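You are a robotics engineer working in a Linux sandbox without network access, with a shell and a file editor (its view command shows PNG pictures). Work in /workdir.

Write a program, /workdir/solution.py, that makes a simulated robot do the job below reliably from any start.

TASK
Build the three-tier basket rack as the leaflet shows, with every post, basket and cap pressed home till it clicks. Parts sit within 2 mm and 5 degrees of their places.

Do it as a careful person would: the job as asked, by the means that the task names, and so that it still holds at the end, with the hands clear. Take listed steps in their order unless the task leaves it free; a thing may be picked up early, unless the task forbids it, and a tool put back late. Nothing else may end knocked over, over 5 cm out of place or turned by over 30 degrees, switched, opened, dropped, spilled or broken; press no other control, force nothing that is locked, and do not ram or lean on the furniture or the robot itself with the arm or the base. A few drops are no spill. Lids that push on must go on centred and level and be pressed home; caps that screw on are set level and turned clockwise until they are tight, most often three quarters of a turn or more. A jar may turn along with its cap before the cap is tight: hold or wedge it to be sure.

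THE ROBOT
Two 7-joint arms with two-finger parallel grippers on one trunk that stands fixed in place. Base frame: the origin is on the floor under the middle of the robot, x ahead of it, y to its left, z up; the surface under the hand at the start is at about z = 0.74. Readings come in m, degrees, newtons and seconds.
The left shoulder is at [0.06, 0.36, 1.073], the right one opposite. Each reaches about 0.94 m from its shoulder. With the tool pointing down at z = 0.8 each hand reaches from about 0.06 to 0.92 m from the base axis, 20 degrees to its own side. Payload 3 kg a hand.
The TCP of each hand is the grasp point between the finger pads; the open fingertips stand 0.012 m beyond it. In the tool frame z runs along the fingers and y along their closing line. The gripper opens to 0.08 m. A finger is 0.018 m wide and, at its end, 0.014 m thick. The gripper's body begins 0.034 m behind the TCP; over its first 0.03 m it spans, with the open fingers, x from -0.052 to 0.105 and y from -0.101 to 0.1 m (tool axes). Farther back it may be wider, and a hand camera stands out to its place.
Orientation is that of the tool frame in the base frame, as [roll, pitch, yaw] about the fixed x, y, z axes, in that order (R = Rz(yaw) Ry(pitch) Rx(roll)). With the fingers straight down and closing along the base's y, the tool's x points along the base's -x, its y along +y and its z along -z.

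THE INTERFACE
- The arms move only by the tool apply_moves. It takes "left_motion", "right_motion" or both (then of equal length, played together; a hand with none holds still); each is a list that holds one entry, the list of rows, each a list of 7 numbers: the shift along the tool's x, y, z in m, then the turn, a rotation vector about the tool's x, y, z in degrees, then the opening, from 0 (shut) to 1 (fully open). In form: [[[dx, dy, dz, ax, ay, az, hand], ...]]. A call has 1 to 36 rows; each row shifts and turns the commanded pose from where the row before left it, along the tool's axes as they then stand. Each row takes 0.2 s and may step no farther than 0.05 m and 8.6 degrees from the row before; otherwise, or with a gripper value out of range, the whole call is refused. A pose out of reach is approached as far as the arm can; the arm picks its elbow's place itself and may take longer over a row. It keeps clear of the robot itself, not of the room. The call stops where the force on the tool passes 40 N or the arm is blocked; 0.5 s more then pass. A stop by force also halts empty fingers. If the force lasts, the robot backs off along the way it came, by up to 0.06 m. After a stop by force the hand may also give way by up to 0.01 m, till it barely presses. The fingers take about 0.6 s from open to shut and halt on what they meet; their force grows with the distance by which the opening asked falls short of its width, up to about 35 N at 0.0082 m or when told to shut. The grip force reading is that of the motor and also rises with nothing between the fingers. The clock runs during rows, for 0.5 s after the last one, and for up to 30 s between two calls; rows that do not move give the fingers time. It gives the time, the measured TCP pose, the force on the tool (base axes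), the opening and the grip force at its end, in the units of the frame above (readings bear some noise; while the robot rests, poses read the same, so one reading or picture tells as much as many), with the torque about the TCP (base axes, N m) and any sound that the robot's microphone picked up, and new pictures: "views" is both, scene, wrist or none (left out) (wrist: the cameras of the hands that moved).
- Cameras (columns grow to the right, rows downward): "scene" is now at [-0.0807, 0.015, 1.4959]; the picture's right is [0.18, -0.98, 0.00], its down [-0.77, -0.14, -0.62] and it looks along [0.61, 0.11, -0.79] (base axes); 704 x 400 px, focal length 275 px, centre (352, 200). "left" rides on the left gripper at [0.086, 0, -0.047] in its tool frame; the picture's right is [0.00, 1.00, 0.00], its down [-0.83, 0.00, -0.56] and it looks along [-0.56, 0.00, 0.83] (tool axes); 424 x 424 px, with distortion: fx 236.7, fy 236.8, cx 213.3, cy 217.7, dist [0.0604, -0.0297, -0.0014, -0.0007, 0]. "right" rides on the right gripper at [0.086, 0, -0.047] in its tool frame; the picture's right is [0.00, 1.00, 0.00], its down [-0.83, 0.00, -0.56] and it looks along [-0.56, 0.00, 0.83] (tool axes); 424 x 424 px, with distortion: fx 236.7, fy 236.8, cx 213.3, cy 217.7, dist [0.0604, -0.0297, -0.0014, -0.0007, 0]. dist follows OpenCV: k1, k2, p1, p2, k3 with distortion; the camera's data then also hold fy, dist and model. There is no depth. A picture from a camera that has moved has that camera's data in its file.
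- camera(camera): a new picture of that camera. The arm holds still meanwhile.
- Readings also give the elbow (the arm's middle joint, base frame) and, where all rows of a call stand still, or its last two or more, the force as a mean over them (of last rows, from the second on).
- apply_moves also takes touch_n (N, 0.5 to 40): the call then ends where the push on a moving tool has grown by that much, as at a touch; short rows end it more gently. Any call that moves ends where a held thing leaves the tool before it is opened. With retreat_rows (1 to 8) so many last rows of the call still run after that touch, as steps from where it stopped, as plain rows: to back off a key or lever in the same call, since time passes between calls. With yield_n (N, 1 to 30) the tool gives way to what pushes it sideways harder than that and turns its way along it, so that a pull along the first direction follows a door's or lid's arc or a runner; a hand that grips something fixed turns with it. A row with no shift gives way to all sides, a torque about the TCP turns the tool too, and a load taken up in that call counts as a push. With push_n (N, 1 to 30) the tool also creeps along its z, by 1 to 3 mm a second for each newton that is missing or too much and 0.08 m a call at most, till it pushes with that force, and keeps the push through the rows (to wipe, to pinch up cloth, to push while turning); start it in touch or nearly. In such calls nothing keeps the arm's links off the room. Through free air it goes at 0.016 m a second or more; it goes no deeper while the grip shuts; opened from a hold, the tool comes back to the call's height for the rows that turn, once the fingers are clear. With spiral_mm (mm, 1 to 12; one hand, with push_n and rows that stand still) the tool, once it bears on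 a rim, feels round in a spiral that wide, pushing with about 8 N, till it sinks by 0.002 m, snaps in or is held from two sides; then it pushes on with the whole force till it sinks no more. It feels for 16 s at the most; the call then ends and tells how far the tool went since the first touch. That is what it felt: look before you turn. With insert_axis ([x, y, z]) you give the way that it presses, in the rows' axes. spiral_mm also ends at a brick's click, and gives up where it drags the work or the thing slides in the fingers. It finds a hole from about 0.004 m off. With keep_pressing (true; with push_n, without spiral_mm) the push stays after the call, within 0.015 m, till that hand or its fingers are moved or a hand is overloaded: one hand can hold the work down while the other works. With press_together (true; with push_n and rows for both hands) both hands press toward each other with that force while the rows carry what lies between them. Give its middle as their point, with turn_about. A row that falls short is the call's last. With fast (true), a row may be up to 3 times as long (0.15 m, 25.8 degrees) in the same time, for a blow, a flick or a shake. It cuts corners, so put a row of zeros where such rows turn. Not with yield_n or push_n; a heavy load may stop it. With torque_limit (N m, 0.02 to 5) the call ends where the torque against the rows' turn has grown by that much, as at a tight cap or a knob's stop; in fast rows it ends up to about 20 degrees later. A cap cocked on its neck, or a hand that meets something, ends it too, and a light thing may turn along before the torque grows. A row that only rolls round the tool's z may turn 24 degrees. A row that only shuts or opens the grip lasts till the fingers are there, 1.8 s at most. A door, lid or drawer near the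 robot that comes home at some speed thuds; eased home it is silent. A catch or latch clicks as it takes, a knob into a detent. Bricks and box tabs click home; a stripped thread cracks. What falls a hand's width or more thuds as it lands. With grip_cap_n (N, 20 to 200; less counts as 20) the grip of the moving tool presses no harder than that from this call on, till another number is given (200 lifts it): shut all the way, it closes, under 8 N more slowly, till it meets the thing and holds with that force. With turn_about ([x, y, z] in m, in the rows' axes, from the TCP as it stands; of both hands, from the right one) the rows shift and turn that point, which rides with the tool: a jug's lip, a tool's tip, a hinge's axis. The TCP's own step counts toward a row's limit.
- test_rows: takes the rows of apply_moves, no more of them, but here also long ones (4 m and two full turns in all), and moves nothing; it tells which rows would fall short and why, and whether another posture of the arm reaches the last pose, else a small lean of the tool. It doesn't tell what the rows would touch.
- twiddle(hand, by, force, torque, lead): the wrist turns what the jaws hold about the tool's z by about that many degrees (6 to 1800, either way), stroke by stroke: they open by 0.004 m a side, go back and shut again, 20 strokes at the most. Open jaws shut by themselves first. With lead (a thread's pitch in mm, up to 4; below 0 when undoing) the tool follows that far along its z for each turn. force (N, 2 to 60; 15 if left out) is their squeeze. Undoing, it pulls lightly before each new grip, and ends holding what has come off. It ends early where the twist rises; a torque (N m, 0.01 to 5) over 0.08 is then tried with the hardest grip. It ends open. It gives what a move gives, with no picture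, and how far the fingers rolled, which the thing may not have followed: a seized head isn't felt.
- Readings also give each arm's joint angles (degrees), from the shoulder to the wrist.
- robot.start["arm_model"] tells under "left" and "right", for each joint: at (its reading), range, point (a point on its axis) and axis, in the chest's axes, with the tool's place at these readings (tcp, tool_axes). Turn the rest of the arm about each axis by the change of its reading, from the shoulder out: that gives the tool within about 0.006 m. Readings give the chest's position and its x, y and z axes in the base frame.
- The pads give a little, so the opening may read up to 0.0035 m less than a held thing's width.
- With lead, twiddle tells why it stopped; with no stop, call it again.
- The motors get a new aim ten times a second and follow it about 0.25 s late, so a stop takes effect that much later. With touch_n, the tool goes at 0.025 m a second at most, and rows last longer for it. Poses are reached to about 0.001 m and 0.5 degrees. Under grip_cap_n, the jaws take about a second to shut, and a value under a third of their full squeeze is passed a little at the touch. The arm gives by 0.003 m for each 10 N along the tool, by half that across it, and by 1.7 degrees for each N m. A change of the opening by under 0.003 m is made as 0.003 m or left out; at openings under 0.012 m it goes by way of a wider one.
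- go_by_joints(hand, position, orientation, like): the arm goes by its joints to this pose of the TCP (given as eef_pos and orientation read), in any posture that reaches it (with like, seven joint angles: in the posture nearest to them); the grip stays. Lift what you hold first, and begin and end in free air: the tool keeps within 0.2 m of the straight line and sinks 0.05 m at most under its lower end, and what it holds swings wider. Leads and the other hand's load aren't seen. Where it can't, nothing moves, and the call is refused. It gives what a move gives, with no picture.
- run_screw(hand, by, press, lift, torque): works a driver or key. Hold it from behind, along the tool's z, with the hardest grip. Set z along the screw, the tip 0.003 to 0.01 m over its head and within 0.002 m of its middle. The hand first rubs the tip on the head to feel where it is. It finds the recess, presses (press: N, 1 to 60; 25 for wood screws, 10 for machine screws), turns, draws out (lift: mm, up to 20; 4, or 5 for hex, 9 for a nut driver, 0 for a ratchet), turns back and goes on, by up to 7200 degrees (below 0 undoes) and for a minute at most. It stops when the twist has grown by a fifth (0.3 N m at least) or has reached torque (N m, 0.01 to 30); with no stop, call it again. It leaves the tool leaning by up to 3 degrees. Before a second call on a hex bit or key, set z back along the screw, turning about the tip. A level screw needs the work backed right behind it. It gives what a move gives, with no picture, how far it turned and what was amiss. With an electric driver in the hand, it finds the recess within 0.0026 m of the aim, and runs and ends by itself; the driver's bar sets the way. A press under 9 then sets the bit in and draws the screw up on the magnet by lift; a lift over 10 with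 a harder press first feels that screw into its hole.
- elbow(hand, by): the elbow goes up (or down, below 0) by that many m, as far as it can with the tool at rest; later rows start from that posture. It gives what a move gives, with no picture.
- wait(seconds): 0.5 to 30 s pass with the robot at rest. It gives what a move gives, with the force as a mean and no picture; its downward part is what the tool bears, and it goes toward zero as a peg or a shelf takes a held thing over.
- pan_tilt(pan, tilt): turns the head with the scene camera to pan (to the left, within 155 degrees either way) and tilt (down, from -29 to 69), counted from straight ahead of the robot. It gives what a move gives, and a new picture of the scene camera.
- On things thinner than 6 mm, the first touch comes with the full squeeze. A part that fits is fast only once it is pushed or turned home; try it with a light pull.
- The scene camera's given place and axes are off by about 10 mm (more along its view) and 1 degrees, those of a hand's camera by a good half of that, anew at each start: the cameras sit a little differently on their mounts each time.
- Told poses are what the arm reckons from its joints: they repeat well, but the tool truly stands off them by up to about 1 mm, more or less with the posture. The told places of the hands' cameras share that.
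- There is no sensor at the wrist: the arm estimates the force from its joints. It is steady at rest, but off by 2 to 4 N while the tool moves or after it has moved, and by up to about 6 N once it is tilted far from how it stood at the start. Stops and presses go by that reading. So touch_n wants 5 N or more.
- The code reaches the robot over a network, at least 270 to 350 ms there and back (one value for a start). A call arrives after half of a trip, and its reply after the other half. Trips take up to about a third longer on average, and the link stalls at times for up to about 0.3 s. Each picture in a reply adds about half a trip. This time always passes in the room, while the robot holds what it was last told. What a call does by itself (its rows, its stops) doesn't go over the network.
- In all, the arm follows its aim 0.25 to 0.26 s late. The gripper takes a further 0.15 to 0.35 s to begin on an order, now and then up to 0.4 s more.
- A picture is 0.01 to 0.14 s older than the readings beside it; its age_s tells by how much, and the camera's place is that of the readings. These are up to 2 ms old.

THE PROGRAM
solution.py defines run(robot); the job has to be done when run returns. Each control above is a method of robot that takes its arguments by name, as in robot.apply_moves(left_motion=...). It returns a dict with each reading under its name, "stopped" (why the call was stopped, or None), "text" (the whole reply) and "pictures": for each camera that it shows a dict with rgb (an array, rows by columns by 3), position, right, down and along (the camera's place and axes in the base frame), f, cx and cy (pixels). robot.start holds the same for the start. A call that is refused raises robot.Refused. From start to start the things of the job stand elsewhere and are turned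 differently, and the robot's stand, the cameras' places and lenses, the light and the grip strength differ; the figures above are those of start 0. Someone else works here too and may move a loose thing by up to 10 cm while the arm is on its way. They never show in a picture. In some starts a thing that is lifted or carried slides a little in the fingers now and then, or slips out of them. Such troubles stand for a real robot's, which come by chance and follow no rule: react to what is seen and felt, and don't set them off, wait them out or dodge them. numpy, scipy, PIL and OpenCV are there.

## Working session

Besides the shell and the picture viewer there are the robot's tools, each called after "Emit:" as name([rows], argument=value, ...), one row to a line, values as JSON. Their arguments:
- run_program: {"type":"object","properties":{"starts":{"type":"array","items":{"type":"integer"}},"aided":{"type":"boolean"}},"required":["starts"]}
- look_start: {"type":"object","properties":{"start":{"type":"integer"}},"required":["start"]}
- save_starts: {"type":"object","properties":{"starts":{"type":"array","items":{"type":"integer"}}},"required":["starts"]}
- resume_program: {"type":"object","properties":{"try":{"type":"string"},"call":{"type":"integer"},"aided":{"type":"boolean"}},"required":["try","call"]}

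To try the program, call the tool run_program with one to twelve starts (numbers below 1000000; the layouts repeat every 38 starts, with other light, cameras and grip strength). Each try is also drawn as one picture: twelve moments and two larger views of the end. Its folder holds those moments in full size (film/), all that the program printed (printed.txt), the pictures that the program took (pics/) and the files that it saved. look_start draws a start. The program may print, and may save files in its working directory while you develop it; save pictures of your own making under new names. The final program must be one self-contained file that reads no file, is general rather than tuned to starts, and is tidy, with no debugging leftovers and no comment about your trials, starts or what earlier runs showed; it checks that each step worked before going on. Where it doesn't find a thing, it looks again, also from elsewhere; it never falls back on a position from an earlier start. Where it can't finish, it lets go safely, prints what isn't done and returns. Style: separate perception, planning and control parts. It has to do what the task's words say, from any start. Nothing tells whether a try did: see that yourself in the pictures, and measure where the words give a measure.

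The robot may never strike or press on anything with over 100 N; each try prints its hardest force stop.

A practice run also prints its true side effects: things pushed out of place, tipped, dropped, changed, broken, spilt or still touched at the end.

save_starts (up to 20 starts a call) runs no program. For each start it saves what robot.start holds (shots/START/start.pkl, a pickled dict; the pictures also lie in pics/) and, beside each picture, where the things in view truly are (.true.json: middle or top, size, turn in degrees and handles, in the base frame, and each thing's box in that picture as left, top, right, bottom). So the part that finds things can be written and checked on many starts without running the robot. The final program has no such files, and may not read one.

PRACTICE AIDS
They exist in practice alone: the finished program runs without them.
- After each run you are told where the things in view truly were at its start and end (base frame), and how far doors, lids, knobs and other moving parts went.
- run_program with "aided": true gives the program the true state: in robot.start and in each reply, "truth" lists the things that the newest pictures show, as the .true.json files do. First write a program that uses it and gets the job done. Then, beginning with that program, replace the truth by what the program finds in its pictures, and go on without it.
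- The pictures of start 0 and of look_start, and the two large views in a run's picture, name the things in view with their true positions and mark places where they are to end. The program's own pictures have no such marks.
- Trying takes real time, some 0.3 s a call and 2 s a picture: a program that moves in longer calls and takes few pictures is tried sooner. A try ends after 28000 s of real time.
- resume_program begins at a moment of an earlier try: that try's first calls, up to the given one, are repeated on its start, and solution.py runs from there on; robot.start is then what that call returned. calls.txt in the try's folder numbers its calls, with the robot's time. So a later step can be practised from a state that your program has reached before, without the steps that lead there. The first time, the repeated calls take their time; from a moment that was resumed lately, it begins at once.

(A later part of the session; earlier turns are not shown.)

```bash
cd /workdir/dev; cat src/13_survey.py src/12_parts.py src/04_shapes.py
```

```text
# ======================================================================================
# Perception: the whole table
# ======================================================================================

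MAP_LOW, MAP_HIGH, MAP_STEP = np.array([0.15, -0.78]), np.array([1.11, 0.84]), 0.003


def agreement(views, images, z, masks=None):
    """A map, at height z, of what the views' images agree on, and of how well it is seen."""
    grid = plane_grid(MAP_LOW, MAP_HIGH, MAP_STEP, z)
    values, weights = [], []
    for view, image, mask in zip(views, images, masks or [view.clear for view in views]):
        pixels = view.project(grid)
        steepness = unit(view.position - grid)[..., 2]
        weights.append((sample_pixels(mask, pixels) > 0.99) * ramp(steepness, 0.45, 0.85))
        values.append(sample_pixels(image, pixels))
    values, weights = np.array(values), np.array(weights)
    total = weights.sum(0) + 1e-6
    mean = (values * weights).sum(0) / total
    spread = np.sqrt(((values - mean) ** 2 * weights).sum(0) / total)
    return (mean - 0.5 * spread).astype(np.float32), total.astype(np.float32)


def map_point(cell, z):
    return np.r_[MAP_LOW + np.asarray(cell) * MAP_STEP, z]


def map_values(image, points):
    cells = (np.asarray(points)[..., :2] - MAP_LOW) / MAP_STEP
    return sample_pixels(image.astype(np.float32), cells[..., ::-1])


def moved(image, shift):
    """A map moved by a shift in metres."""
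    matrix = np.array([[1, 0, shift[1] / MAP_STEP], [0, 1, shift[0] / MAP_STEP]])
    return cv2.warpAffine(image.astype(np.float32), matrix, image.shape[::-1])


def narrow_features(view, image):
    """What is left of a grey mask without broad areas and without the fringe of blue things."""
    cold = cv2.dilate((blur(view.warmth, 0.8) < -0.11).astype(np.uint8), np.ones((5, 5)))
    broad = cv2.morphologyEx(np.maximum(blur(view.grey, 1.0), cold), cv2.MORPH_OPEN,
                             cv2.getStructuringElement(cv2.MORPH_ELLIPSE, (27, 27)))
    return blur(np.maximum(image - cv2.dilate(broad, np.ones((3, 3))), 0) * (1 - cold), 1.2)


def find_lines(score, length, threshold):
    """Straight bars of a map that stand out from what is beside them: (score, cell, yaw)."""
    yaws, responses = np.arange(0, 180, 4), []
    ridge = blur(score, 0.7) - blur(score, 6)
    for yaw in np.radians(yaws):
        along = np.array([moved(ridge, (step * np.cos(yaw), step * np.sin(yaw)))
                          for step in np.linspace(-length / 2, length / 2, 9)])
        responses.append(along.mean(0) - 0.5 * along.std(0))
    best, turn = np.max(responses, 0), np.argmax(responses, 0)
    return [(best[tuple(cell)], cell, yaws[turn[tuple(cell)]])
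            for cell in peaks(best, int(length / MAP_STEP), threshold)]


def pale_patches(view, z):
    """A mask of what is pale and about as broad as a small part, if it lies at the height z."""
    def opened(image, width):
        radius = int(np.clip(0.42 * width * view.focal[0] / (view.position[2] - z), 1, 50))
        return cv2.morphologyEx(image, cv2.MORPH_OPEN, cv2.getStructuringElement(cv2.MORPH_ELLIPSE, (2 * radius + 1,) * 2))

    pale = opened(blur(view.pale, 0.6), 0.009)
    return pale - opened(pale, 0.075)


def convex_cover(mask, least_cells=400):
    """The convex hull of a mask's sizeable patches."""
    labels, _ = ndimage.label(ndimage.binary_opening(mask, np.ones((3, 3))))
    cells = np.argwhere((labels > 0) & (np.bincount(labels.ravel())[labels] > least_cells))
    cover = np.zeros(mask.shape, np.uint8)
    if len(cells):
        cv2.fillConvexPoly(cover, cv2.convexHull(cells[:, ::-1].astype(np.int32)), 1)
    return cover > 0


def masks_without(views, parts):
    bodies = [body for part in parts for body in part.bodies()]
    return [view.clear * (1 - cv2.dilate(view.silhouette(*bodies), np.ones((5, 5)))) for view in views]


def find_spots(views, world):
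    """Where pale things lie that are not known parts, the surest first."""
    grid = plane_grid(MAP_LOW, MAP_HIGH, MAP_STEP, world.table)
    grid[..., 2] = world.ground(grid)
    middles = grid + 0.012 * UP
    known = [part for part in world.loose + world.rack_parts() if part.kind not in COLOURS]
    seen = np.array([(view.sample(mask, middles) > 0.99) & (unit(view.position - middles)[..., 2] > 0.55)
                     for view, mask in zip(views, masks_without(views, known))])
    votes = -np.sort(-(seen * [view.sample(pale_patches(view, world.table), middles) for view in views]), axis=0)
    better_half = np.maximum((seen.sum(0) + 1) // 2, 2)
    score = blur(np.take_along_axis(votes.cumsum(0), better_half[None] - 1, 0)[0] / better_half, 1.0)
    log('   spots', [round(float(score[tuple(c)]), 2) for c in peaks(score, 11, 0.3) if world.within_bounds(grid[tuple(c)])])  #DBG
    return [spot for spot in grid[tuple(peaks(score, 11, 0.42).T)] if world.within_bounds(spot)]


class Survey:
    """What pictures from high above show on the table."""

    def __init__(self, views, table):
        self.views, self.table = views, table
        self.masks = [view.clear for view in views]
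        self.wood, _ = agreement(views, [view.wood for view in views], table)
        self.on_table = blur((self.wood > 0.4).astype(np.float32), 0.015 / MAP_STEP) > 0.3
        self.grey = [narrow_features(view, view.grey) for view in views]
        self.pale = [narrow_features(view, view.pale) for view in views]

    def layer(self, images, z):
        score, seen = agreement(self.views, images, z, self.masks)
        return score * ramp(seen, 0.3, 1.5) * self.on_table

    def set_aside(self, parts):
        """Leaves known parts out of the searches that follow."""
        self.masks = masks_without(self.views, parts)

    def post_map(self):
        base = self.table + BOARD_HEIGHT
        layers = [self.layer(self.grey, base + height) for height in (0.025, 0.045, 0.065, 0.084)]
        above = self.layer(self.grey, base + 0.125)
        return (np.mean(layers, 0) + np.min(layers, 0)) / 2 - 0.5 * np.maximum(above, 0)

    def boards(self):
        """The two boards, each known by its row of posts and the divider in front of it."""
        posts = blur(self.post_map(), 1.0)
        plates = blur(self.layer(self.grey, self.table + BOARD_HEIGHT + 0.03), 1.0)
        marks = [(posts, point) for point in BOARD_POSTS] + \
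                [(plates * 0.3, (0, y, 0)) for y in np.linspace(-0.045, 0.045, 5)]
        yaws = np.arange(-30, 31, 1.5)
        scores = np.array([sum(moved(image, -transform(level_frame((0, 0, 0), yaw), point))
                               for image, point in marks) for yaw in yaws])
        return [level_frame(map_point(cell, self.table + BOARD_HEIGHT), yaws[scores[:, cell[0], cell[1]].argmax()])
                for cell in peaks(scores.max(0), int(0.6 / MAP_STEP), 1.2)[:2]]

    def standing_posts(self, holders):
        """The posts in their holders and, on better evidence, those that stand elsewhere."""
        found = [map_point(cell, self.table + BOARD_HEIGHT) for cell in peaks(self.post_map(), 17, 0.25)]
        places = [(point, 0.33) for point in holders] + \
                 [(point, 0.46) for point in found if np.linalg.norm(holders - point, axis=1).min() > 0.02]
        fits = [(*best_shift(self.views, 'post', frame(point), 0.006, 0.002, 0.025), enough) for point, enough in places]
        log('   posts', [round(float(fit[0]), 2) for fit in fits])  #DBG
        return [pose for quality, pose, enough in fits if quality > enough]

    def standing_dividers(self):
        score = self.layer(self.pale, self.table + BOARD_HEIGHT + DIVIDER_SHOULDER - 0.005)
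        return [level_frame(map_point(cell, self.table), yaw) for _, cell, yaw in find_lines(score, 0.1, 0.1)]

    def front_edge(self, y):
        """The x at which the table begins, around this y."""
        column = int((y - MAP_LOW[1]) / MAP_STEP)
        woody = np.median(self.wood[:, max(column - 50, 0):column + 50], axis=1) > 0.6
        return MAP_LOW[0] + MAP_STEP * np.argmax(ndimage.binary_opening(woody, np.ones(8)))

    def scenery(self, nearest_x, baskets):
        """Points on the sides of the big things at the back: the white leaflet and the blue tub."""
        masks = masks_without(self.views, baskets)
        at_the_back = plane_grid(MAP_LOW, MAP_HIGH, MAP_STEP)[..., 0] > nearest_x
        white, _ = agreement(self.views, [view.pale for view in self.views], self.table, masks)
        leaflet = ndimage.binary_opening(blur(white, 2) > 0.5, np.ones((9, 9)))
        blue = [view.coloured('blue').astype(np.float32) for view in self.views]
        foot, rim = (convex_cover((agreement(self.views, blue, z, masks)[0] > 0.4) & at_the_back)
                     for z in (self.table, self.table + TUB_HEIGHT))
        tub = rim & ndimage.binary_dilation(foot, iterations=5)
        return np.vstack([self.sides(leaflet & at_the_back, LEAFLET_HEIGHT), self.sides(tub, TUB_HEIGHT)])

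    def sides(self, region, height):
        border = np.argwhere(region & ~ndimage.binary_erosion(region)) * MAP_STEP + MAP_LOW
        border = border[np.unique(np.round(border / 0.012), axis=0, return_index=True)[1]]
        return np.vstack([np.column_stack([border, np.full(len(border), z)])
                          for z in self.table + np.arange(height, 0, -0.025)])


def rough_basket(views, colour, table):
    found = [item for view in views for item in basket_outlines(view, colour, table + FOOT_HEIGHT)]
    return max(found, key=first)[1] if found else None


def read_table(views, world):
    """Renews all that the world knows about the things beside the rack."""
    if world.tiers:
        top = rough_basket(views, COLOURS[world.tiers - 1], world.floor_height() - FOOT_HEIGHT)
        if top is not None and not is_near(turned_like(top, world.rack), world.rack, 0.018, 6):
            world.rack = turned_like(top, world.rack)
    survey = Survey(views, world.table)
    survey.set_aside(world.rack_parts())
    baskets = [Part(colour, rough_basket(views, colour, world.table)) for colour in COLOURS[world.tiers:]]
    world.loose = [basket for basket in baskets if basket.pose is not None]
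    if not world.boards:
        world.boards = survey.boards()
        if len(world.boards) < 2:
            world.boards = []
            return
        world.front_edge = survey.front_edge(world.middle[1])
        world.scenery = survey.scenery(world.middle[0] + 0.19, world.loose)
        grid = plane_grid(MAP_LOW, MAP_HIGH, MAP_STEP, world.table)
        world.bare = np.any([survey.wood > 0.5] + [footprint_distance(basket.pose, grid) < 0.04
                                                   for basket in world.loose], 0)

    def standing(kind, poses):
        parts = [Part(kind, at_height(pose, world.ground(pose[:3, 3]))) for pose in poses]
        doubted = np.array([part.middle for part in world.doubted if part.kind == kind]).reshape(-1, 3)
        return [part for part in parts if world.within_bounds(part.middle)
                and np.linalg.norm(doubted - part.middle, axis=1).min(initial=1.0) > 0.015
                ][:world.left_to_do().count(kind)]

    in_holders = [pose for pose in survey.standing_dividers()
                  if any(np.linalg.norm(pose[:2, 3] - board[:2, 3]) < 0.025 and abs(pose[:3, 0] @ board[:3, 1]) > 0.95
                         for board in world.boards)]
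    world.loose += standing('post', survey.standing_posts(world.holders)) + standing('divider', in_holders)
    world.spots = find_spots(views, world)


def refine_baskets(world, views, spot):
    """Makes the poses of the loose baskets near a spot exact, as far as the views show them."""
    for basket, view in itertools.product(world.loose, views):
        if basket.kind in COLOURS and not basket.inspected and footprint_distance(basket.pose, spot) < 0.1:
            sighting = sight_basket(view, basket.kind, basket.pose)
            if sighting and is_near(sighting.pose, basket.pose, 0.025, 10):
                log('   refined', basket.kind, fmt(basket.pose), fmt(sighting.pose))  #DBG
                basket.pose, basket.inspected = sighting.pose, True


def sight_spot(world, views, spot):
    """The part that views from close by show at a spot, or None."""
    fits = [(*(fit_cap(views, spot, world.surfaces_at) if kind == 'cap' else
               fit_fallen(views, kind, spot, world.surfaces_at(spot, 0.02))), kind) for kind in world.missing()]
    quality, pose, kind = max(fits, key=first)
    part = Part(kind, pose, inspected=True)
    return part if quality > (0.72 if kind == 'cap' else 0.95) and not world.known_at(part.middle) else None


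def sight_loose(part, view):
    """The exact pose of a loose part from a view close to it, or None."""
    if part.kind in COLOURS:
        close = view.tool[2, 3] < part.pose[2, 3] + 0.06
        sighting = search_basket(view, part.kind, part.pose, faith=CLOSE_FAITH * close)
        return sighting and sighting.pose
    if part.kind == 'post' and tilt_of(part.pose) < 2.5:
        return sight_post([view], part.pose)
    if part.kind == 'divider' and tilt_of(part.pose) < 15:
        return follow_divider(view, part.pose) if part.inspected else sight_divider([view], part.pose)
    return follow(view, part.kind, part.pose)


def sight_rack(world, view, faith=8):
    """The pose of the rack's top basket as the view shows it, or None."""
    guess = at_height(world.rack, world.floor_height())
    sighting = search_basket(view, COLOURS[world.tiers - 1], guess, True, faith)
    highest = 0.01 + SPIGOTS['post'] * world.unpressed
    return sighting.pose if sighting and -0.01 < sighting.pose[2, 3] - guess[2, 3] < highest else None


def at_known_height(view, pose, z):
    """A pose that was seen in the view, moved along the view's axis, where it is least sure."""
    along = view.camera[:3, 2]
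    return shifted(pose, along * (z - pose[2, 3]) / along[2])


def sight_load(view, load):
    """The pose of a held part in the tool frame, or None."""
    if load.kind in COLOURS:
        sighting = sight_basket(view, load.kind, view.tool @ load.pose, faith=CLOSE_FAITH)
        return sighting and inverse(view.tool) @ sighting.pose
    return sight_held(view, load.kind, load.pose)


# ======================================================================================
# Perception: posts, caps and dividers from close by
# ======================================================================================

def outline(view, kind, pose, lowest=-1.0):
    """Visible points of a part's silhouette in its own frame, and their normals in the picture.

    Points below the height `lowest` on the part are left out, as a holder may hide them.
    """
    hulls = []
    for body in BODIES[kind]:
        pixels = view.project(transform(pose, body))
        order = cv2.convexHull(pixels.astype(np.float32), returnPoints=False).ravel()
        sides = np.roll(pixels[order], -1, 0) - pixels[order]
        hulls.append((body[order], pixels[order], sides, unit(sides[:, ::-1] * [1, -1] + 1e-9)))
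< truncated lines 284-315 >
...ane_grid((-reach, -reach), (reach, reach), step).reshape(-1, 3)
    scores = contrast(views, kind, pose, shifts, lowest)
    return scores.max(), shifted(pose, shifts[scores.argmax()])


def change_across(view, pixels, step):
    """How much the colour differs between a step before and a step beyond each pixel."""
    return np.linalg.norm(sample_pixels(view.colour, pixels + step) - sample_pixels(view.colour, pixels - step), axis=-1)


def end_of_grey(view, pixels, normals):
    """How surely grey ends at these pixels: the sign of a part that rests on wood."""
    return np.maximum(sample_pixels(view.grey, pixels - 2 * normals) - sample_pixels(view.grey, pixels + 2 * normals), 0)


def end_of_smooth(view, pixels, normals):
    """How surely a smooth area ends at these pixels: the sign of a part against any background."""
    inside = change_across(view, pixels - 3.2 * normals, 0.7 * normals)
    return ramp(change_across(view, pixels, normals) - 1.5 * inside, 0, 0.12)


def nearest_edges(view, pixels, normals, reach, sign):
    """Along each normal, the pixel of the sharpest edge that shows the sign, and how sure it is."""
    steps = np.arange(-reach, reach + 0.1, 0.5)
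    lines = pixels[:, None] + steps[:, None] * normals[:, None]
    shown = sign(view, lines, normals[:, None])
    strength = (change_across(view, lines, 0.5 * normals[:, None]) * shown).astype(float) ** 4 + 1e-20
    peak = strength.argmax(1)
    strength *= np.abs(np.arange(len(steps)) - peak[:, None]) <= 3
    offsets = strength @ steps / strength.sum(1)
    return pixels + offsets[:, None] * normals, ramp(shown[np.arange(len(peak)), peak], 0.1, 0.5)


def fit_outline(views, kind, prior, doubts, start=None, hinge=None, lowest=-1.0, reaches=(4, 3, 2),
                sign=end_of_grey):
    """Draws a part's silhouette onto the edges in the pictures.

    `doubts` are the prior's standard deviations: three shifts, and three turns in degrees, in the
    frame `hinge` (the part's middle if left out). Returns the pose and the share of it that fits.
    """
    hinge = prior @ frame(MIDDLES[kind]) if hinge is None else hinge
    scale = np.r_[doubts[:3], np.radians(doubts[3:])]

    def place(values):
        return hinge @ frame(*np.split(values[:6] * scale, 2)) @ inverse(hinge) @ prior

    offset = inverse(hinge) @ (prior if start is None else start) @ inverse(prior) @ hinge
    values = np.r_[np.r_[offset[:3, 3], Rotation.from_matrix(offset[:3, :3]).as_rotvec()] / scale, 0]
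    for reach in reaches:
        pose, matches = place(values), []
        for view in views:
            anchors, normals = outline(view, kind, pose, lowest)
            if len(anchors) > 10:
                edges, sure = nearest_edges(view, view.project(transform(pose, anchors)), normals, reach, sign)
                matches.append((view, anchors, normals, edges, sure))
        if not matches:
            return pose, 0.0

        def misses(values):
            return np.concatenate([((view.project(transform(place(values), anchors)) - edges)
                                    * normals).sum(1) + 0.5 * values[6]
                                   for view, anchors, normals, edges, _ in matches])

        sure = np.concatenate([match[4] for match in matches])
        miss = misses(values)
        slopes = np.column_stack([misses(values + 0.01 * step) - miss for step in np.eye(7)]) / 0.01
        change = np.zeros(7)
        for _ in range(6):
            weighted = slopes.T * (0.7 * sure / (1 + ((miss + slopes @ change) / (0.25 * reach)) ** 2))
            change = -np.linalg.solve(weighted @ slopes + np.eye(7), weighted @ miss + values)
        values = values + change
    return place(values), float(np.mean((np.abs(misses(values)) < 1.0) * (sure > 0.3)))


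def sight_post(views, guess):
    """The exact pose of a post that stands near the guess, or None."""
    starts = [best_shift(views, 'post', guess, reach, 0.001, lowest=0.025) for reach in (0.003, 0.016)]
    for sign, enough in ((end_of_grey, 0.55), (end_of_smooth, 0.44)):
        fits = [fit_outline(views, 'post', start, (0.003, 0.003, 0.0003, 0.7, 0.7, 0.01), lowest=0.025, sign=sign)
                for score, start in starts if score > 0.25]
        pose, share = max(fits, key=lambda fit: fit[1], default=(None, 0.0))
        if share > enough:
            return pose
    return None


def sight_divider(views, guess):
    """The exact pose of a divider that stands near the guess, or None."""
    _, pose = max((best_shift(views, 'divider', guess @ frame(rotvec=np.radians(turn) * UP),
                              0.012, 0.0015, lowest=0.018) for turn in range(-6, 7, 3)),
                  key=first)
    pose, share = fit_outline(views, 'divider', pose, (0.003, 0.003, 0.0005, 2, 0.5, 3), lowest=0.018)
    return pose if share > 0.32 else None


def resting_axes():
    """The directions that the axis of a cap at rest can have."""
    tilts, turns = np.radians([69, 90, 134]), np.radians(np.arange(0, 360, 20))
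    return [UP, -UP] + [np.array([np.sin(t) * np.cos(a), np.sin(t) * np.sin(a), np.cos(t)])
                        for t in tilts for a in turns]


def centred(kind, middle, axis):
    return axis_frame(middle, axis) @ frame(-MIDDLES[kind])


def end_for_end(post):
    return post @ frame(POST_LENGTH * UP, (np.pi, 0, 0))


def fit_cap(views, spot, surfaces_at):
    """The best fit of a cap that rests on one of the surfaces near the spot: (quality, pose)."""
    level, tilted = [], []
    for surface in surfaces_at(spot, 0.02):
        upright = frame(np.r_[spot[:2], surface])
        middle = transform(best_shift(views, 'cap', upright, 0.018, 0.0015)[1], MIDDLES['cap'])
        for shape, axis in [('cap in ring', UP), ('cap top', UP)] + [('cap', axis) for axis in resting_axes()]:
            choice = (*best_shift(views, shape, centred(shape, middle, axis), 0.004, 0.001), shape, surface)
            (level if abs(axis[2]) > 0.99 else tilted).append(choice)
    fits = []
    for _, pose, shape, surface in level + sorted(tilted, key=lambda choice: -choice[0])[:5]:
        turn = 1.5 if abs(pose[2, 2]) > 0.99 else 5
        pose, share = fit_outline(views, shape, pose, (0.001, 0.001, 0.001, turn, turn, 0.01), reaches=(3, 2))
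        likelihood = 0.13 * (tilt_of(pose) < 15) - 0.3 * (shape == 'cap top') \
            - 0.3 * (surface not in surfaces_at(transform(pose, MIDDLES['cap']), 0.007))
        fits.append((share + contrast(views, shape, pose)[0] + likelihood, pose))
    log('   cap fits', [(round(float(q), 2), round(tilt_of(p)), round(float(p[2, 3]), 4)) for q, p in fits])  #DBG
    global FITS; FITS = fits  #DBG
    return max(fits, key=first)


def fallen_poses(kind, spot):
    """The ways in which a dropped post or divider can come to rest with its middle over a spot."""
    if kind == 'post':
        tilts, turns, half_thickness = (90, 78, 102, 65, 115), range(0, 180, 6), POST_RADIUS
    else:
        tilts, turns, half_thickness = (90,), range(0, 360, 6), 0.001
    lying = [level_frame(spot + half_thickness * UP, turn) @ frame(rotvec=(np.radians(tilt), 0, 0))
             for tilt in tilts for turn in turns]
    return [shifted(pose @ frame(-MIDDLES[kind]), abs(pose[2, 2]) * MIDDLES[kind]) for pose in lying] + \
        [frame(spot)] * (kind == 'post')


def fit_fallen(views, kind, spot, surfaces):
    """The best fit of a dropped post or divider that covers the spot: (quality, pose)."""
    choices = []
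    for surface in surfaces:
        for pose in fallen_poses(kind, np.r_[spot[:2], surface]):
            shifts = (spot - transform(pose, POINTS[kind])) * [1, 1, 0]
            scores = contrast(views, kind, pose, shifts, depths=(6,))
            choices.append((scores.max(), shifted(pose, shifts[scores.argmax()])))
    starts = [pose for _, pose in sorted(choices, key=lambda choice: -choice[0])[:4]]
    if kind == 'post':
        starts += [end_for_end(pose) for pose in starts if tilt_of(pose) > 45]
    doubts = (0.004, 0.004, 0.004, 5, 5, 0.01 if kind == 'post' else 5)
    fits = [fit_outline(views, kind, pose, doubts, reaches=(8, 5, 3, 2, 2)) for pose in starts]
    fits = [(share + contrast(views, kind, pose)[0], pose) for pose, share in fits]
    log('   fallen fits', kind, [(round(float(q), 2), round(tilt_of(p)), round(np.degrees(np.arctan2(p[1, 2], p[0, 2])))) for q, p in fits])  #DBG
    return max(fits, key=first)


def follow(view, kind, pose):
    """The pose of a resting part after a small shift, or None if it is no longer there."""
    doubts, fits = (0.001, 0.001, 0.0004, 1, 1, 0.01), []
    for shape, enough in [(kind, 0.4)] + [('cap top', 0.7)] * bool(kind == 'cap' and tilt_of(pose) < 15):
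        start = best_shift([view], shape, pose, 0.006, 0.001)[1]
        fits.append((enough, *fit_outline([view], shape, start, doubts, reaches=(3, 2))))
    fits.append((0.55, *fit_outline([view], kind, pose, doubts, reaches=(5, 3, 2), sign=end_of_smooth)))
    log('   follow', [(round(share, 2), (found[:3, 3] - pose[:3, 3]).round(4)) for _, found, share in fits])  #DBG
    surplus, found = max(((share - enough, found) for enough, found, share in fits), key=first)
    return found if surplus > 0 else None


def move_grid(**reaches):
    """All moves (three shifts, three turns in degrees) within (reach, step) on the named axes."""
    ranges = [reaches.get(axis, (0, 1)) for axis in ('x', 'y', 'z', 'roll', 'pitch', 'yaw')]
    return np.array(list(itertools.product(*(np.arange(-reach, reach + step / 2, step) for reach, step in ranges))))


def best_move(view, kind, pose, hinge, moves, doubts):
    """Of small moves in the frame `hinge`, the pose with the clearest outline."""
    anchors, normals = outline(view, kind, pose)
    if len(anchors) < 10:
        return pose
    turns = Rotation.from_rotvec(moves[:, 3:], degrees=True).as_matrix()
    points = transform(inverse(hinge) @ pose, anchors) @ turns.transpose(0, 2, 1) + moves[:, None, :3]
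    pixels = view.project(transform(hinge, points))
    telling = (pixels * normals).sum(2).std(0) + 1e-6
    clearness = end_of_smooth(view, pixels, normals) @ telling / telling.sum()
    best = moves[np.argmax(clearness - 0.015 * np.log1p(((moves / doubts) ** 2).sum(1)))]
    return hinge @ frame(best[:3], np.radians(best[3:])) @ inverse(hinge) @ pose


def follow_divider(view, pose):
    """The pose of a divider that is seen edge on, after a small shift across it, or None."""
    doubts = np.array([0.0001, 0.001, 0.0001, 0.3, 0.05, 1])
    start = best_move(view, 'divider', pose, pose @ frame(MIDDLES['divider']),
                      move_grid(y=(0.006, 0.0005), yaw=(3, 0.5)), doubts)
    pose, share = fit_outline([view], 'divider', start, doubts, lowest=0.018, reaches=(2, 2), sign=end_of_smooth)
    log('   follow', round(share, 2), fmt(pose))  #DBG
    return pose if share > 0.5 else None


def post_slide(view, held):
    """How far a post that hangs in the fingers has slid down, by the dark bore in its top."""
    shifts = move_grid(y=(0.004, 0.0005), z=(0.013, 0.0005))[:, :3] + 0.007 * UP
    bore = transform(held, rings([(0.0072, POST_LENGTH + 0.0007)], 32))
    pixels = view.project(transform(view.tool, bore + shifts[:, None]))
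    outward = unit(pixels - pixels.mean(1, keepdims=True))
    light = np.log(view.light + 10)
    edge = sample_pixels(light, pixels + 1.2 * outward) - sample_pixels(light, pixels - 2 * outward)
    scores = np.clip(edge, -0.3, 0.3).mean(1)
    return shifts[scores.argmax(), 2] if scores.max() > 0.17 else 0.0


def cap_slide(view, held, hinge):
    """How far a cap has slid toward the fingertips, by its outline."""
    moves = move_grid(x=(0.003, 0.001), y=(0.004, 0.0005), z=(0.006, 0.001)) + [0, 0, 0.004, 0, 0, 0]
    pose = best_move(view, 'cap', view.tool @ held, hinge, moves, np.array([0.0005, 0.002, 0.002, 1, 1, 1]))
    return (inverse(view.tool) @ pose - held)[2, 3]


def sight_held(view, kind, held):
    """A post's, cap's or divider's pose in the tool frame, starting from the expected one, or None.

    One picture hardly shows how deep the part hangs, so that is kept unless it has clearly slid.
    """
    hinge = view.tool @ frame((0, 0, 0.003))
    if kind == 'divider':
        doubts = np.array([0.0001, 0.0012, 0.0001, 0.5, 0.05, 0.4])
        searches = [move_grid(y=(0.003, 0.0004), roll=(1.5, 0.3)), move_grid(y=(0.001, 0.00025), yaw=(1.5, 0.3))]
    else:
        slide = cap_slide(view, held, hinge) if kind == 'cap' else post_slide(view, held) * (held[2, 2] < -0.9)
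        log('   slide', round(slide * 1e3, 1))  #DBG
        held = shifted(held, slide * UP) if slide > 0.0027 else held
        doubts = np.array([0.001, 0.0012, 0.0001, 0.5, 0.8, 0.01])
        across = move_grid(y=(0.0048, 0.0004), roll=(1.5, 0.3))
        searches = [across, move_grid(x=(0.005, 0.0005), pitch=(10, 0.5)), across]
    expected = pose = view.tool @ held
    for moves in searches:
        pose = best_move(view, kind, pose, hinge, moves, doubts)
    prior = pose if difference(expected, pose)[0] > 0.004 else expected
    pose, share = fit_outline([view], kind, prior, doubts, pose, hinge, reaches=(2, 2, 1.5), sign=end_of_smooth)
    log('   held', round(share, 2), fmt(held), '->', fmt(inverse(view.tool) @ pose))  #DBG
    return inverse(view.tool) @ pose if share > 0.4 else None


# ======================================================================================
# Geometry: shapes, and what is known about the table
# ======================================================================================

def box(low, high):
    return np.array(list(itertools.product(*zip(low, high))), float)


def rings(profile, count=24):
    angles = np.arange(count) * 2 * np.pi / count
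    return np.array([(r * np.cos(a), r * np.sin(a), z) for r, z in profile for a in angles])


def plate(*edges):
    """A thin upright plate through the given (half width, height) edges."""
    return np.array([(x * half, y, z) for half, z in edges for x in (1, -1) for y in (0.001, -0.001)])


BASKET_CORNERS = np.pad(box(-BASKET_HALF, BASKET_HALF), ((0, 0), (0, 1)))
BASKET_HULL = np.vstack([box((-0.116, -0.068, 0.026), (0.116, 0.068, SOCKET_HEIGHT)),
                         box((-0.110, -0.074, 0.026), (0.110, 0.074, SOCKET_HEIGHT)),
                         box((*-FLOOR_HALF, -0.001), (*FLOOR_HALF, 0.0))])

# The two convex pieces of each part. Of a cap in the shade, only the top may stand out.
BODIES = {'post': [rings(POST_PROFILE[:2]), rings(POST_PROFILE[2:])],
          'cap': [rings(CAP_PROFILE[:2]), rings(CAP_PROFILE[2:])],
          'cap in ring': [rings([(0.0105, 0), (0.0105, 0.006)]), rings(CAP_PROFILE[2:])],
          'cap top': [rings(CAP_PROFILE[3:]), rings(CAP_PROFILE[4:])],
          'divider': [plate((0.0525, 0), (0.058, DIVIDER_SHOULDER)),
                      plate((0.022, DIVIDER_SHOULDER), (0.016, DIVIDER_HEIGHT))]}
MIDDLES = {kind: np.vstack(bodies)[:, 2].max() / 2 * UP for kind, bodies in BODIES.items()}
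```

```bash
cd /workdir/dev; sed -n 1,330p src/22_plans.py
```

```text
@dataclass
class Grasp:
    """A way to take a part, and what can be done with the part when it is held so."""
    tool: np.ndarray
    opening: float
    width: float
    purpose: str                                        # 'fit', 'hand over' or 'set down'
    cost: float
    least_room: float = 0.003
    overshoot: float = 0.0                              # how much deeper the fingers feel for the ground
    arm: str = None
    shift: np.ndarray = None                            # where a basket that is in the way is to go


def turned_tools(part, leans, rolls=(0,), turn=0):
    """Tool orientations, at the origin, whose fingers close across the axis of a post or cap."""
    axis = part.pose[:3, 2]
    if abs(axis[2]) > 0.95:
        yaws, rolls = np.arange(-180, 180, 15), (0,)
    else:
        yaws = np.degrees(np.arctan2(axis[1], axis[0])) + turn + np.array([0, 180])
    return [(tool_pose((0, 0, 0), yaw, lean, roll), wrap(yaw), lean)
            for yaw in yaws for lean in leans for roll in rolls]


def pads_on(world, tool, point, opening):
    """The tool with the middle of its pads on the point, or as near as the ground allows."""
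    tool = shifted(tool, point) @ frame((0, 0, -0.003))
    return shifted(tool, max(0.0, 0.002 - height_over_ground(world, tool, hand_boxes(opening)[:2])) * UP)


def righting_lean(axis_in_tool):
    """The tool's lean that stands a held part's axis upright, or upside down if that is nearer."""
    return wrap(np.degrees(np.arctan2(-axis_in_tool[0], axis_in_tool[2])), 180)


def post_grasps(world, part):
    """A lying post may also be taken askew, which turns it, or by the very fingertips."""
    if tilt_of(part.pose) < 15:
        top = transform(part.pose, (POST_LENGTH - POST_GRIP) * UP)
        return [Grasp(shifted(tool, top), 0.036, WIDTHS['post'], 'fit', abs(yaw) / 90)
                for tool, yaw, _ in turned_tools(part, [0])]
    grasps = []
    for skew, roll in itertools.product((0, 20, -20, 40, -40), (0, 8, -8)):
        opening = 0.012 + (2 * POST_RADIUS + 0.018 * np.sin(np.radians(abs(skew)))) / np.cos(np.radians(skew))
        for (turned, _, lean), along in itertools.product(turned_tools(part, (0, 15, 30, 42, -18), [roll], skew),
                                                          np.arange(0.019, 0.07, 0.01) if skew else np.arange(0.004, 0.085, 0.008)):
            point = transform(part.pose, along * UP)
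            deepest = pads_on(world, turned, point, opening)
            top_is_free = turned[:3, 0] @ part.pose[:3, 2] < -0.9 and 0.015 < along < 0.05 and lean <= 0 and not roll
            for tool in (shifted(deepest, lift * UP) for lift in (0, 0.004, 0.007)):
                depth = point[2] - transform(tool, FINGERTIP * UP)[2]
                passable = top_is_free and depth > 0.001
                if depth > -0.003:
                    grasps.append(Grasp(tool, opening, WIDTHS['post'], 'hand over' if passable else 'set down',
                                        4 * (not passable) + 900 * max(0.0, 0.004 - depth) + abs(skew) / 12
                                        + abs(roll) / 4 + abs(lean) / 15 + 30 * abs(along - 0.03), least_room=0.001))
    return grasps


def cap_grasps(world, part):
    tilt, axis, grasps = tilt_of(part.pose), part.pose[:3, 2], []
    if tilt < 15:
        for tool, yaw, lean in turned_tools(part, (0, 15, 30, 42, -10, -18)):
            tool = shifted(tool, transform(part.pose, CAP_GRIP * UP))
            grasps.append(Grasp(tool, 0.036, WIDTHS['cap'], 'fit' if lean == 0 else 'set down',
                                abs(yaw) / 180 + (lean != 0) * 3 + abs(lean) / 15))
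        return grasps
    for tool, _, lean in turned_tools(part, (-24, -18, -9, 0, 10, 20, 30, 38, 44), (0, 8, -8)):
        seen_from_tool = tool[:3, :3].T @ axis
        needed = righting_lean(seen_from_tool)
        left_over = abs(needed - np.clip(needed, *SETTING_LEANS))
        wrong_way_up = (seen_from_tool[2] > 0) != (tilt > 110)
        cost = (9 if wrong_way_up or left_over > CAP_SLACK else left_over / 10) + abs(lean) / 60 + 4 * (tilt > 110) \
            + abs(tool_angles(tool)[2]) / 4
        grasps.append(Grasp(pads_on(world, tool, transform(part.pose, 0.017 * UP), 0.036),
                            0.036, WIDTHS['cap'], 'set down', cost))
    if tilt < 110:
        grasps += [Grasp(pads_on(world, tool, part.middle, 0.04), 0.04, 0.0225, 'set down', 14)
                   for tool, _, _ in turned_tools(part, (0, 20, -15), turn=90)]
    else:
        for tool, yaw, _ in turned_tools(part, (0, 180 - tilt) if tilt < 165 else (0,)):
            if tool[:3, 2] @ axis > 0.96:
                tool = shifted(tool, part.pose[:3, 3]) @ frame((0, 0, -STEM_GRIP))
                grasps.append(Grasp(tool, 0.030, WIDTHS['stem'], 'hand over', abs(yaw) / 180))
    return grasps


def divider_grasps(world, part):
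    """By the tab; if it lies, by its long edges near one end, with the fingertips on the ground."""
    if tilt_of(part.pose) < 50:
        pose = part.pose if tilt_of(part.pose) > 5 else level_frame(part.pose[:3, 3], yaw_of(part.pose))
        tools = [pose @ tool_pose(DIVIDER_GRIP * UP, yaw) for yaw in (0, 180)]
        return [Grasp(tool, 0.022, WIDTHS['divider'], 'fit', abs(wrap(tool_angles(tool)[0] + 60 * np.sign(tool[1, 3]))) / 180)
                for tool in tools]
    face_up = part.pose @ frame(DIVIDER_SHOULDER / 2 * UP, (-np.sign(part.pose[2, 1]) * np.pi / 2, 0, 0))
    grasps = []
    for yaw, along, leeway in itertools.product((0, 180), (0.04, 0.032), (0.014, 0.006)):
        tool, opening = face_up @ tool_pose(FINGERTIP * UP, yaw) @ frame((-along, 0, 0)), DIVIDER_SHOULDER + leeway
        lift = max(0.0, 0.001 - height_over_ground(world, tool, hand_boxes(opening)[:2]))
        if lift < 0.006:
            grasps.append(Grasp(shifted(tool, lift * UP), opening, DIVIDER_SHOULDER, 'hand over',
                                600 * max(0.0, lift - 0.002) + (along < 0.04) + 2 * (leeway < 0.01), 0.002, lift + 0.0035))
    return grasps


def basket_grasps(world, part):
    """Near the middle of a long side: deep over its sloping wall or, in a cramped place, by its rim."""
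    grasps = []
    for wall, yaw, along in itertools.product((1, -1), (0, 180), (0, 0.012, -0.012, 0.022, -0.022)):
        for lean in (0, 10, -10, 20, -20):
            by_rim = tool_pose((along, wall * RIM_MIDDLE, RIM_GRIP + abs(lean) * 5e-5), yaw, lean)
            by_wall = frame((along, wall * WALL_MIDDLE[0], WALL_MIDDLE[1]), (-wall * np.radians(WALL_SLOPE), 0, 0)) \
                @ tool_pose((0, 0, 0), yaw, lean)
            cost = abs(lean) / 12 + abs(along) * 30
            grasps += [Grasp(part.pose @ by_wall, 0.036, WIDTHS['rim'], 'fit', cost),
                       Grasp(part.pose @ by_rim, 0.032, WIDTHS['rim'], 'fit', cost + 3)]
    return grasps


def rate_grasps(world, part, arms, without=(), wanted=lambda grasp: True):
    """The possible grasps of a part by these arms, the best first; far worse ones are left out."""
    choices = {'post': post_grasps, 'cap': cap_grasps, 'divider': divider_grasps}.get(part.kind, basket_grasps)
    points, own, rated = world.obstacles([part, *without]), part.points(), []
    points = points[np.abs(points - part.middle).max(1) < 0.45]
    near = points[np.abs(points - part.middle).max(1) < 0.16]
    for grasp in sorted(filter(wanted, choices(world, part)), key=lambda grasp: grasp.cost):
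        if len(rated) > 100:
            break
        boxes = hand_boxes(grasp.opening)
        if box_distance(boxes, grasp.tool, near, 0.005) > grasp.least_room and box_distance(boxes[4:], grasp.tool, own) > 0.005:
            failures = world.failures_near(grasp.tool, 0.012, 15)
            costs = [(pose_cost(world, arm, grasp.tool, grasp.opening, points, grasp.least_room), arm) for arm in arms]
            rated += [replace(grasp, cost=grasp.cost + cost + 4 * failures, arm=arm) for cost, arm in costs if np.isfinite(cost)]
    return sorted(rated, key=lambda grasp: grasp.cost)


def basket_placing(arm, held, target):
    """The tool pose that puts a held basket on the target, either way round, and its cost."""
    tools = [target @ level_frame((0, 0, 0), turn) @ inverse(held) for turn in (0, 180)]
    reach, tool = max(((min(reach_margin(arm, tool), reach_margin(arm, shifted(tool, 0.05 * UP))), tool)
                       for tool in tools), key=first)
    return tool, 2 * (1 - ramp(reach, 0, 0.06)) if reach > 0 else np.inf


def peeking_pose(home, load):
    """Above a basket's home and to the side, so that the camera also sees the floor below."""
    return shifted(home, PEEK_HEIGHT * UP + PEEK_SHIFT * unit(home[:3, :3] @ (load.pose[:3, 3] * [0, 1, 0])) * [1, 1, 0])


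def peeking_cost(world, arm, home, load):
    """How badly a basket hangs beside the rack: over the table's edge, out of reach or against something."""
    tool = peeking_pose(home, load)
    return (3 * (1 - ramp(transform(tool, load.middle)[0] - world.front_edge, 0.04, 0.11))
            + 100 * max(0.0, -reach_margin(arm, tool)) + 8 * (clearance(arm, tool, 0.02, world.scenery, load) < 0.005))


def plan_basket_grasp(world, part, without=()):
    """The best grasp from which the basket can also be put on the rack, or None."""
    def total_cost(grasp):
        load = Part(part.kind, inverse(grasp.tool) @ part.pose)
        home, cost = basket_placing(grasp.arm, load.pose, world.next_tier())
        return grasp.cost + cost + (peeking_cost(world, grasp.arm, home, load) if world.tiers else 0)

    cost, grasp = min(((total_cost(grasp), grasp) for grasp in rate_grasps(world, part, SIDES, without)),
                      key=first, default=(np.inf, None))
    return grasp if np.isfinite(cost) else None


def socket_reach(pose):
    """Each arm's reach margin over each socket of the finished rack, if it stands at this pose."""
    return np.array([[reach_margin(arm, tool_pose(socket + 0.28 * UP)) for arm in SIDES] for socket in transform(pose, SOCKETS)])


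def well_placed(world, rack, margin=0.0):
    """Whether the rack can be finished at this pose."""
    base = at_height(rack, world.table + FOOT_HEIGHT)
    return min(socket_reach(base).max(1).min(), base[0, 3] - 0.335, 0.12 - abs(base[1, 3] - world.middle[1])) > margin


def plan_rack_place(world):
    """A place between the boards, well back from the table's edge, where the arms reach the rack and have room."""
    middle = world.middle
    tall = np.vstack([part.points() for part in world.parts('post') + world.parts('divider')] + [world.scenery])
    baskets = np.vstack([part.points() for part in world.parts('pink') + world.parts('yellow')] + [world.scenery])
    caps = np.array([part.middle for part in world.parts('cap')]).reshape(-1, 3)
    hemmed_in = np.array([not rate_grasps(world, cap, SIDES) for cap in world.parts('cap')])
    choices = []
    for x, y in itertools.product(np.arange(max(0.35, world.front_edge + 0.105), 0.78, 0.015),
                                  middle[1] + np.arange(-0.04, 0.041, 0.01)):
        pose = level_frame((x, y, world.table + FOOT_HEIGHT), 90)
        reach = socket_reach(pose)
        to_caps, to_baskets = footprint_distance(pose, caps), footprint_distance(pose, baskets).min(initial=1.0)
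        cost = (40 * np.maximum(0.03 - reach.max(1), 0).sum() + 600 * max(0.0, 0.015 - reach.max(1).min())
                + 0.3 * (reach < 0).sum()
                + 100 * max(0.0, world.board_depth(transform(pose, BASKET_CORNERS)).max() + 0.015)
                + 40 * max(0.0, 0.09 - footprint_distance(pose, tall).min(initial=1.0))
                + 100 * max(0.0, 0.03 - to_baskets) + 100 * (to_baskets < 0.012)
                + 0.7 * (to_caps < CAP_ROOM).sum() + 200 * np.maximum(0.06 - to_caps, 0) @ hemmed_in
                + 5 * abs(y - middle[1]) + abs(x - 0.5) + 20 * max(0.0, 0.42 - x)
                + 40 * max(0.0, world.front_edge + 0.24 - x))
        choices.append((cost, pose))
    log('site cost', min(choice[0] for choice in choices))  #DBG
    return min(choices, key=first)[1]


def shift_cost(world, basket, shift):
    awkward = world.in_rack(basket) * (40 * abs(shift[1]) + 4 * (not well_placed(world, shifted(basket.pose, shift))))
    return SHIFT_COST + 20 * np.linalg.norm(shift) + awkward


def free_shifts(world, basket):
    """Level shifts, the best first, that take a basket or the rack past everything to a clear place."""
    others = world.with_shift(basket, FAR_AWAY).obstacles()
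    others = others[footprint_distance(basket.pose, others) < 0.35]
    tall = others[others[:, 2] > world.table + SHIFT_HEIGHT - 0.005]
    leeway = min(0.008, footprint_distance(basket.pose, tall).min(initial=1.0) - 0.001)

    def is_free(shift):
        pose = shifted(basket.pose, shift)
        floor = transform(pose, block((*-FLOOR_HALF, 0), (*FLOOR_HALF, 0), 0.04))
        depth = world.board_depth(floor)
        return (footprint_distance(pose, others).min(initial=1.0) > 0.012 and floor[:, 0].min() > world.front_edge + 0.02
                and ((depth > -0.02) | (map_values(world.bare, floor) > 0.5)).all()
                and not (world.in_rack(basket) and depth.max() > -0.008)
                and all(footprint_distance(shifted(basket.pose, u * shift), tall).min(initial=1.0) > leeway
                        for u in (0.2, 0.4, 0.6, 0.8)))

    return sorted(filter(is_free, plane_grid((-0.2, -0.2), (0.2, 0.2), 0.02).reshape(-1, 3)),
                  key=lambda shift: shift_cost(world, basket, shift))


def plan_shift(world, basket, shifts):
    """The grasp for the first of these shifts of a basket or the rack that an arm can do, or None."""
    grasps = rate_grasps(world, basket, SIDES) if shifts else []
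    around = world.with_shift(basket, FAR_AWAY).obstacles()
    for shift in shifts[:30]:
        after = world.with_shift(basket, shift)
        points = after.obstacles([basket])
        for grasp in grasps[:20]:
            if np.isfinite(pose_cost(after, grasp.arm, shifted(grasp.tool, shift), grasp.opening, points)) \
                    and all(clearance(grasp.arm, shifted(grasp.tool, u * shift + SHIFT_HEIGHT * UP), grasp.opening, around) > 0.003
                            for u in (0.25, 0.5, 0.75)):
                return replace(grasp, shift=shift)
    return None


def plan_room(world, part):
    """A basket or the rack, and a shift of it that is worth it to get at a part; or None."""
    cost_to_beat = min((grasp.cost for grasp in rate_grasps(world, part, SIDES)), default=np.inf)
    near = [basket for basket in world.baskets() if basket.kind != part.kind and not lies_in(basket, part)
            and footprint_distance(basket.pose, part.points()).min() < 0.12 and cost_to_beat > SHIFT_COST + 2]
    shifts, bulks = ({basket: make(world, basket) for basket in near} for make in (free_shifts, World.bulk))

    def helpful(basket, wanted):
        return list(itertools.islice((shift for shift in shifts[basket] if clearance(
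            wanted.arm, wanted.tool, wanted.opening, bulks[basket] + shift) > 0.012), 6))

    choices = []
    for blockers in [*itertools.combinations(near, 1), *itertools.combinations(near, 2)]:
        cleared = functools.reduce(lambda before, basket: before.with_shift(basket, FAR_AWAY), blockers, world)
        for wanted in rate_grasps(cleared, part, SIDES)[::8]:
            moves = [(basket, helpful(basket, wanted)) for basket in blockers]
            if all(options and np.linalg.norm(options[0]) > 0.01 for _, options in moves):
                choices.append((wanted.cost + sum(shift_cost(world, basket, options[0]) for basket, options in moves), moves))
    for cost, moves in sorted(choices, key=first):
        plans = [cost < cost_to_beat and plan_shift(world, *move) for move in moves]
        if all(plans):
            return moves[0][0], plans[0].shift
    return None


def plan_drag(world, divider):
    """An arm, its tool pose on a lying divider, and a shift to where that is easier to grasp; or None."""
    plate, points = divider.points(), world.obstacles([divider])
    points = points[np.abs(points - divider.middle).max(1) < 0.45]
    kerbs = points[np.abs(points[:, 2] - plate[:, 2].min() - 0.012) < 0.01]

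    def room(shift):
        local = transform(inverse(shifted(divider.pose, shift)), kerbs) - MIDDLES['divider']
        return np.minimum((np.abs(local[:, ::2]) - (0.058, 0.025)).max(1), 0.01)

    def is_free(shift):
        way = np.outer((0.25, 0.5, 0.75, 1), shift)
        over_ground = plate[:, 2] - world.ground(plate + way[:, None])
        return all((room(step) > room(np.zeros(3)) - 0.001).all() for step in way) \
            and -0.003 < over_ground.min() and over_ground.max() < 0.03 and (divider.middle + shift)[0] > world.front_edge + 0.015

    def cost_after(shift):
        grasps = rate_grasps(world, Part('divider', shifted(divider.pose, shift)), SIDES, [divider])
        failures = sum(np.linalg.norm(tool[:3, 3] - divider.middle - shift) < 0.05 for tool in world.failed)
        overhang = ramp(world.front_edge - (plate + shift)[:, 0].min(), -0.015, 0.015)
        return grasps[0].cost + 2 * failures + 10 * np.linalg.norm(shift) + 6 * overhang * shift.any() if grasps else np.inf

    cost_to_beat = cost_after(np.zeros(3)) - 2.5
    shifts = filter(is_free, plane_grid((-0.12, -0.12), (0.12, 0.12), 0.012).reshape(-1, 3)) if cost_to_beat > 0 else []
    tools = [tool_pose(divider.middle + FINGERTIP * UP, yaw) for yaw in np.arange(-180, 180, 30)]
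    for cost, shift in sorted(((cost_after(shift), shift) for shift in shifts), key=first)[:20]:
        strain, arm, tool = min(((sum(pose_cost(world, arm, shifted(tool, u * shift), 0.0, points, 0.001) for u in (0, 0.5, 1))
                                  + abs(tool_angles(tool)[0]) / 180, arm, tool) for arm in SIDES for tool in tools), key=first)
        if cost < cost_to_beat and np.isfinite(strain):
            return arm, tool, shift
    return None


def plan_rack_return(world):
    """A shift that brings a badly placed rack to where it can be finished, or None."""
    if not world.tiers or well_placed(world, world.rack):
        return None
    top = world.baskets()[-1]
    grasp = plan_shift(world, top, [shift for shift in free_shifts(world, top) if well_placed(world, shifted(world.rack, shift), 0.015)])
    return grasp and (top, grasp.shift)


def plan_fitting(world, arm, kind, held, place):
    """The tool pose at which a held part is home, with the camera over the basket: (cost, pose)."""
    seat = world.seat(kind, place)
    inward = -20 * np.sign(seat[1, 3] - world.rack[1, 3])
    choices = []
    for turn in (0, 180) if kind == 'divider' else np.arange(0, 360, 10):
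        tool = seat @ level_frame((0, 0, 0), turn) @ inverse(held)
        reach = min(reach_margin(arm, tool), reach_margin(arm, shifted(tool, 0.04 * UP)))
        cost = abs(wrap(tool_angles(tool)[0] - inward)) / 90 + 1 - ramp(reach, 0, 0.03)
        choices.append((cost if reach > 0 else np.inf, tool))
    return min(choices, key=first)


def best_place(world, arm, kind, held):
    """The open socket or slot that this arm should fill next, and its cost: own side first."""
    choices = [(np.inf, None)]
```

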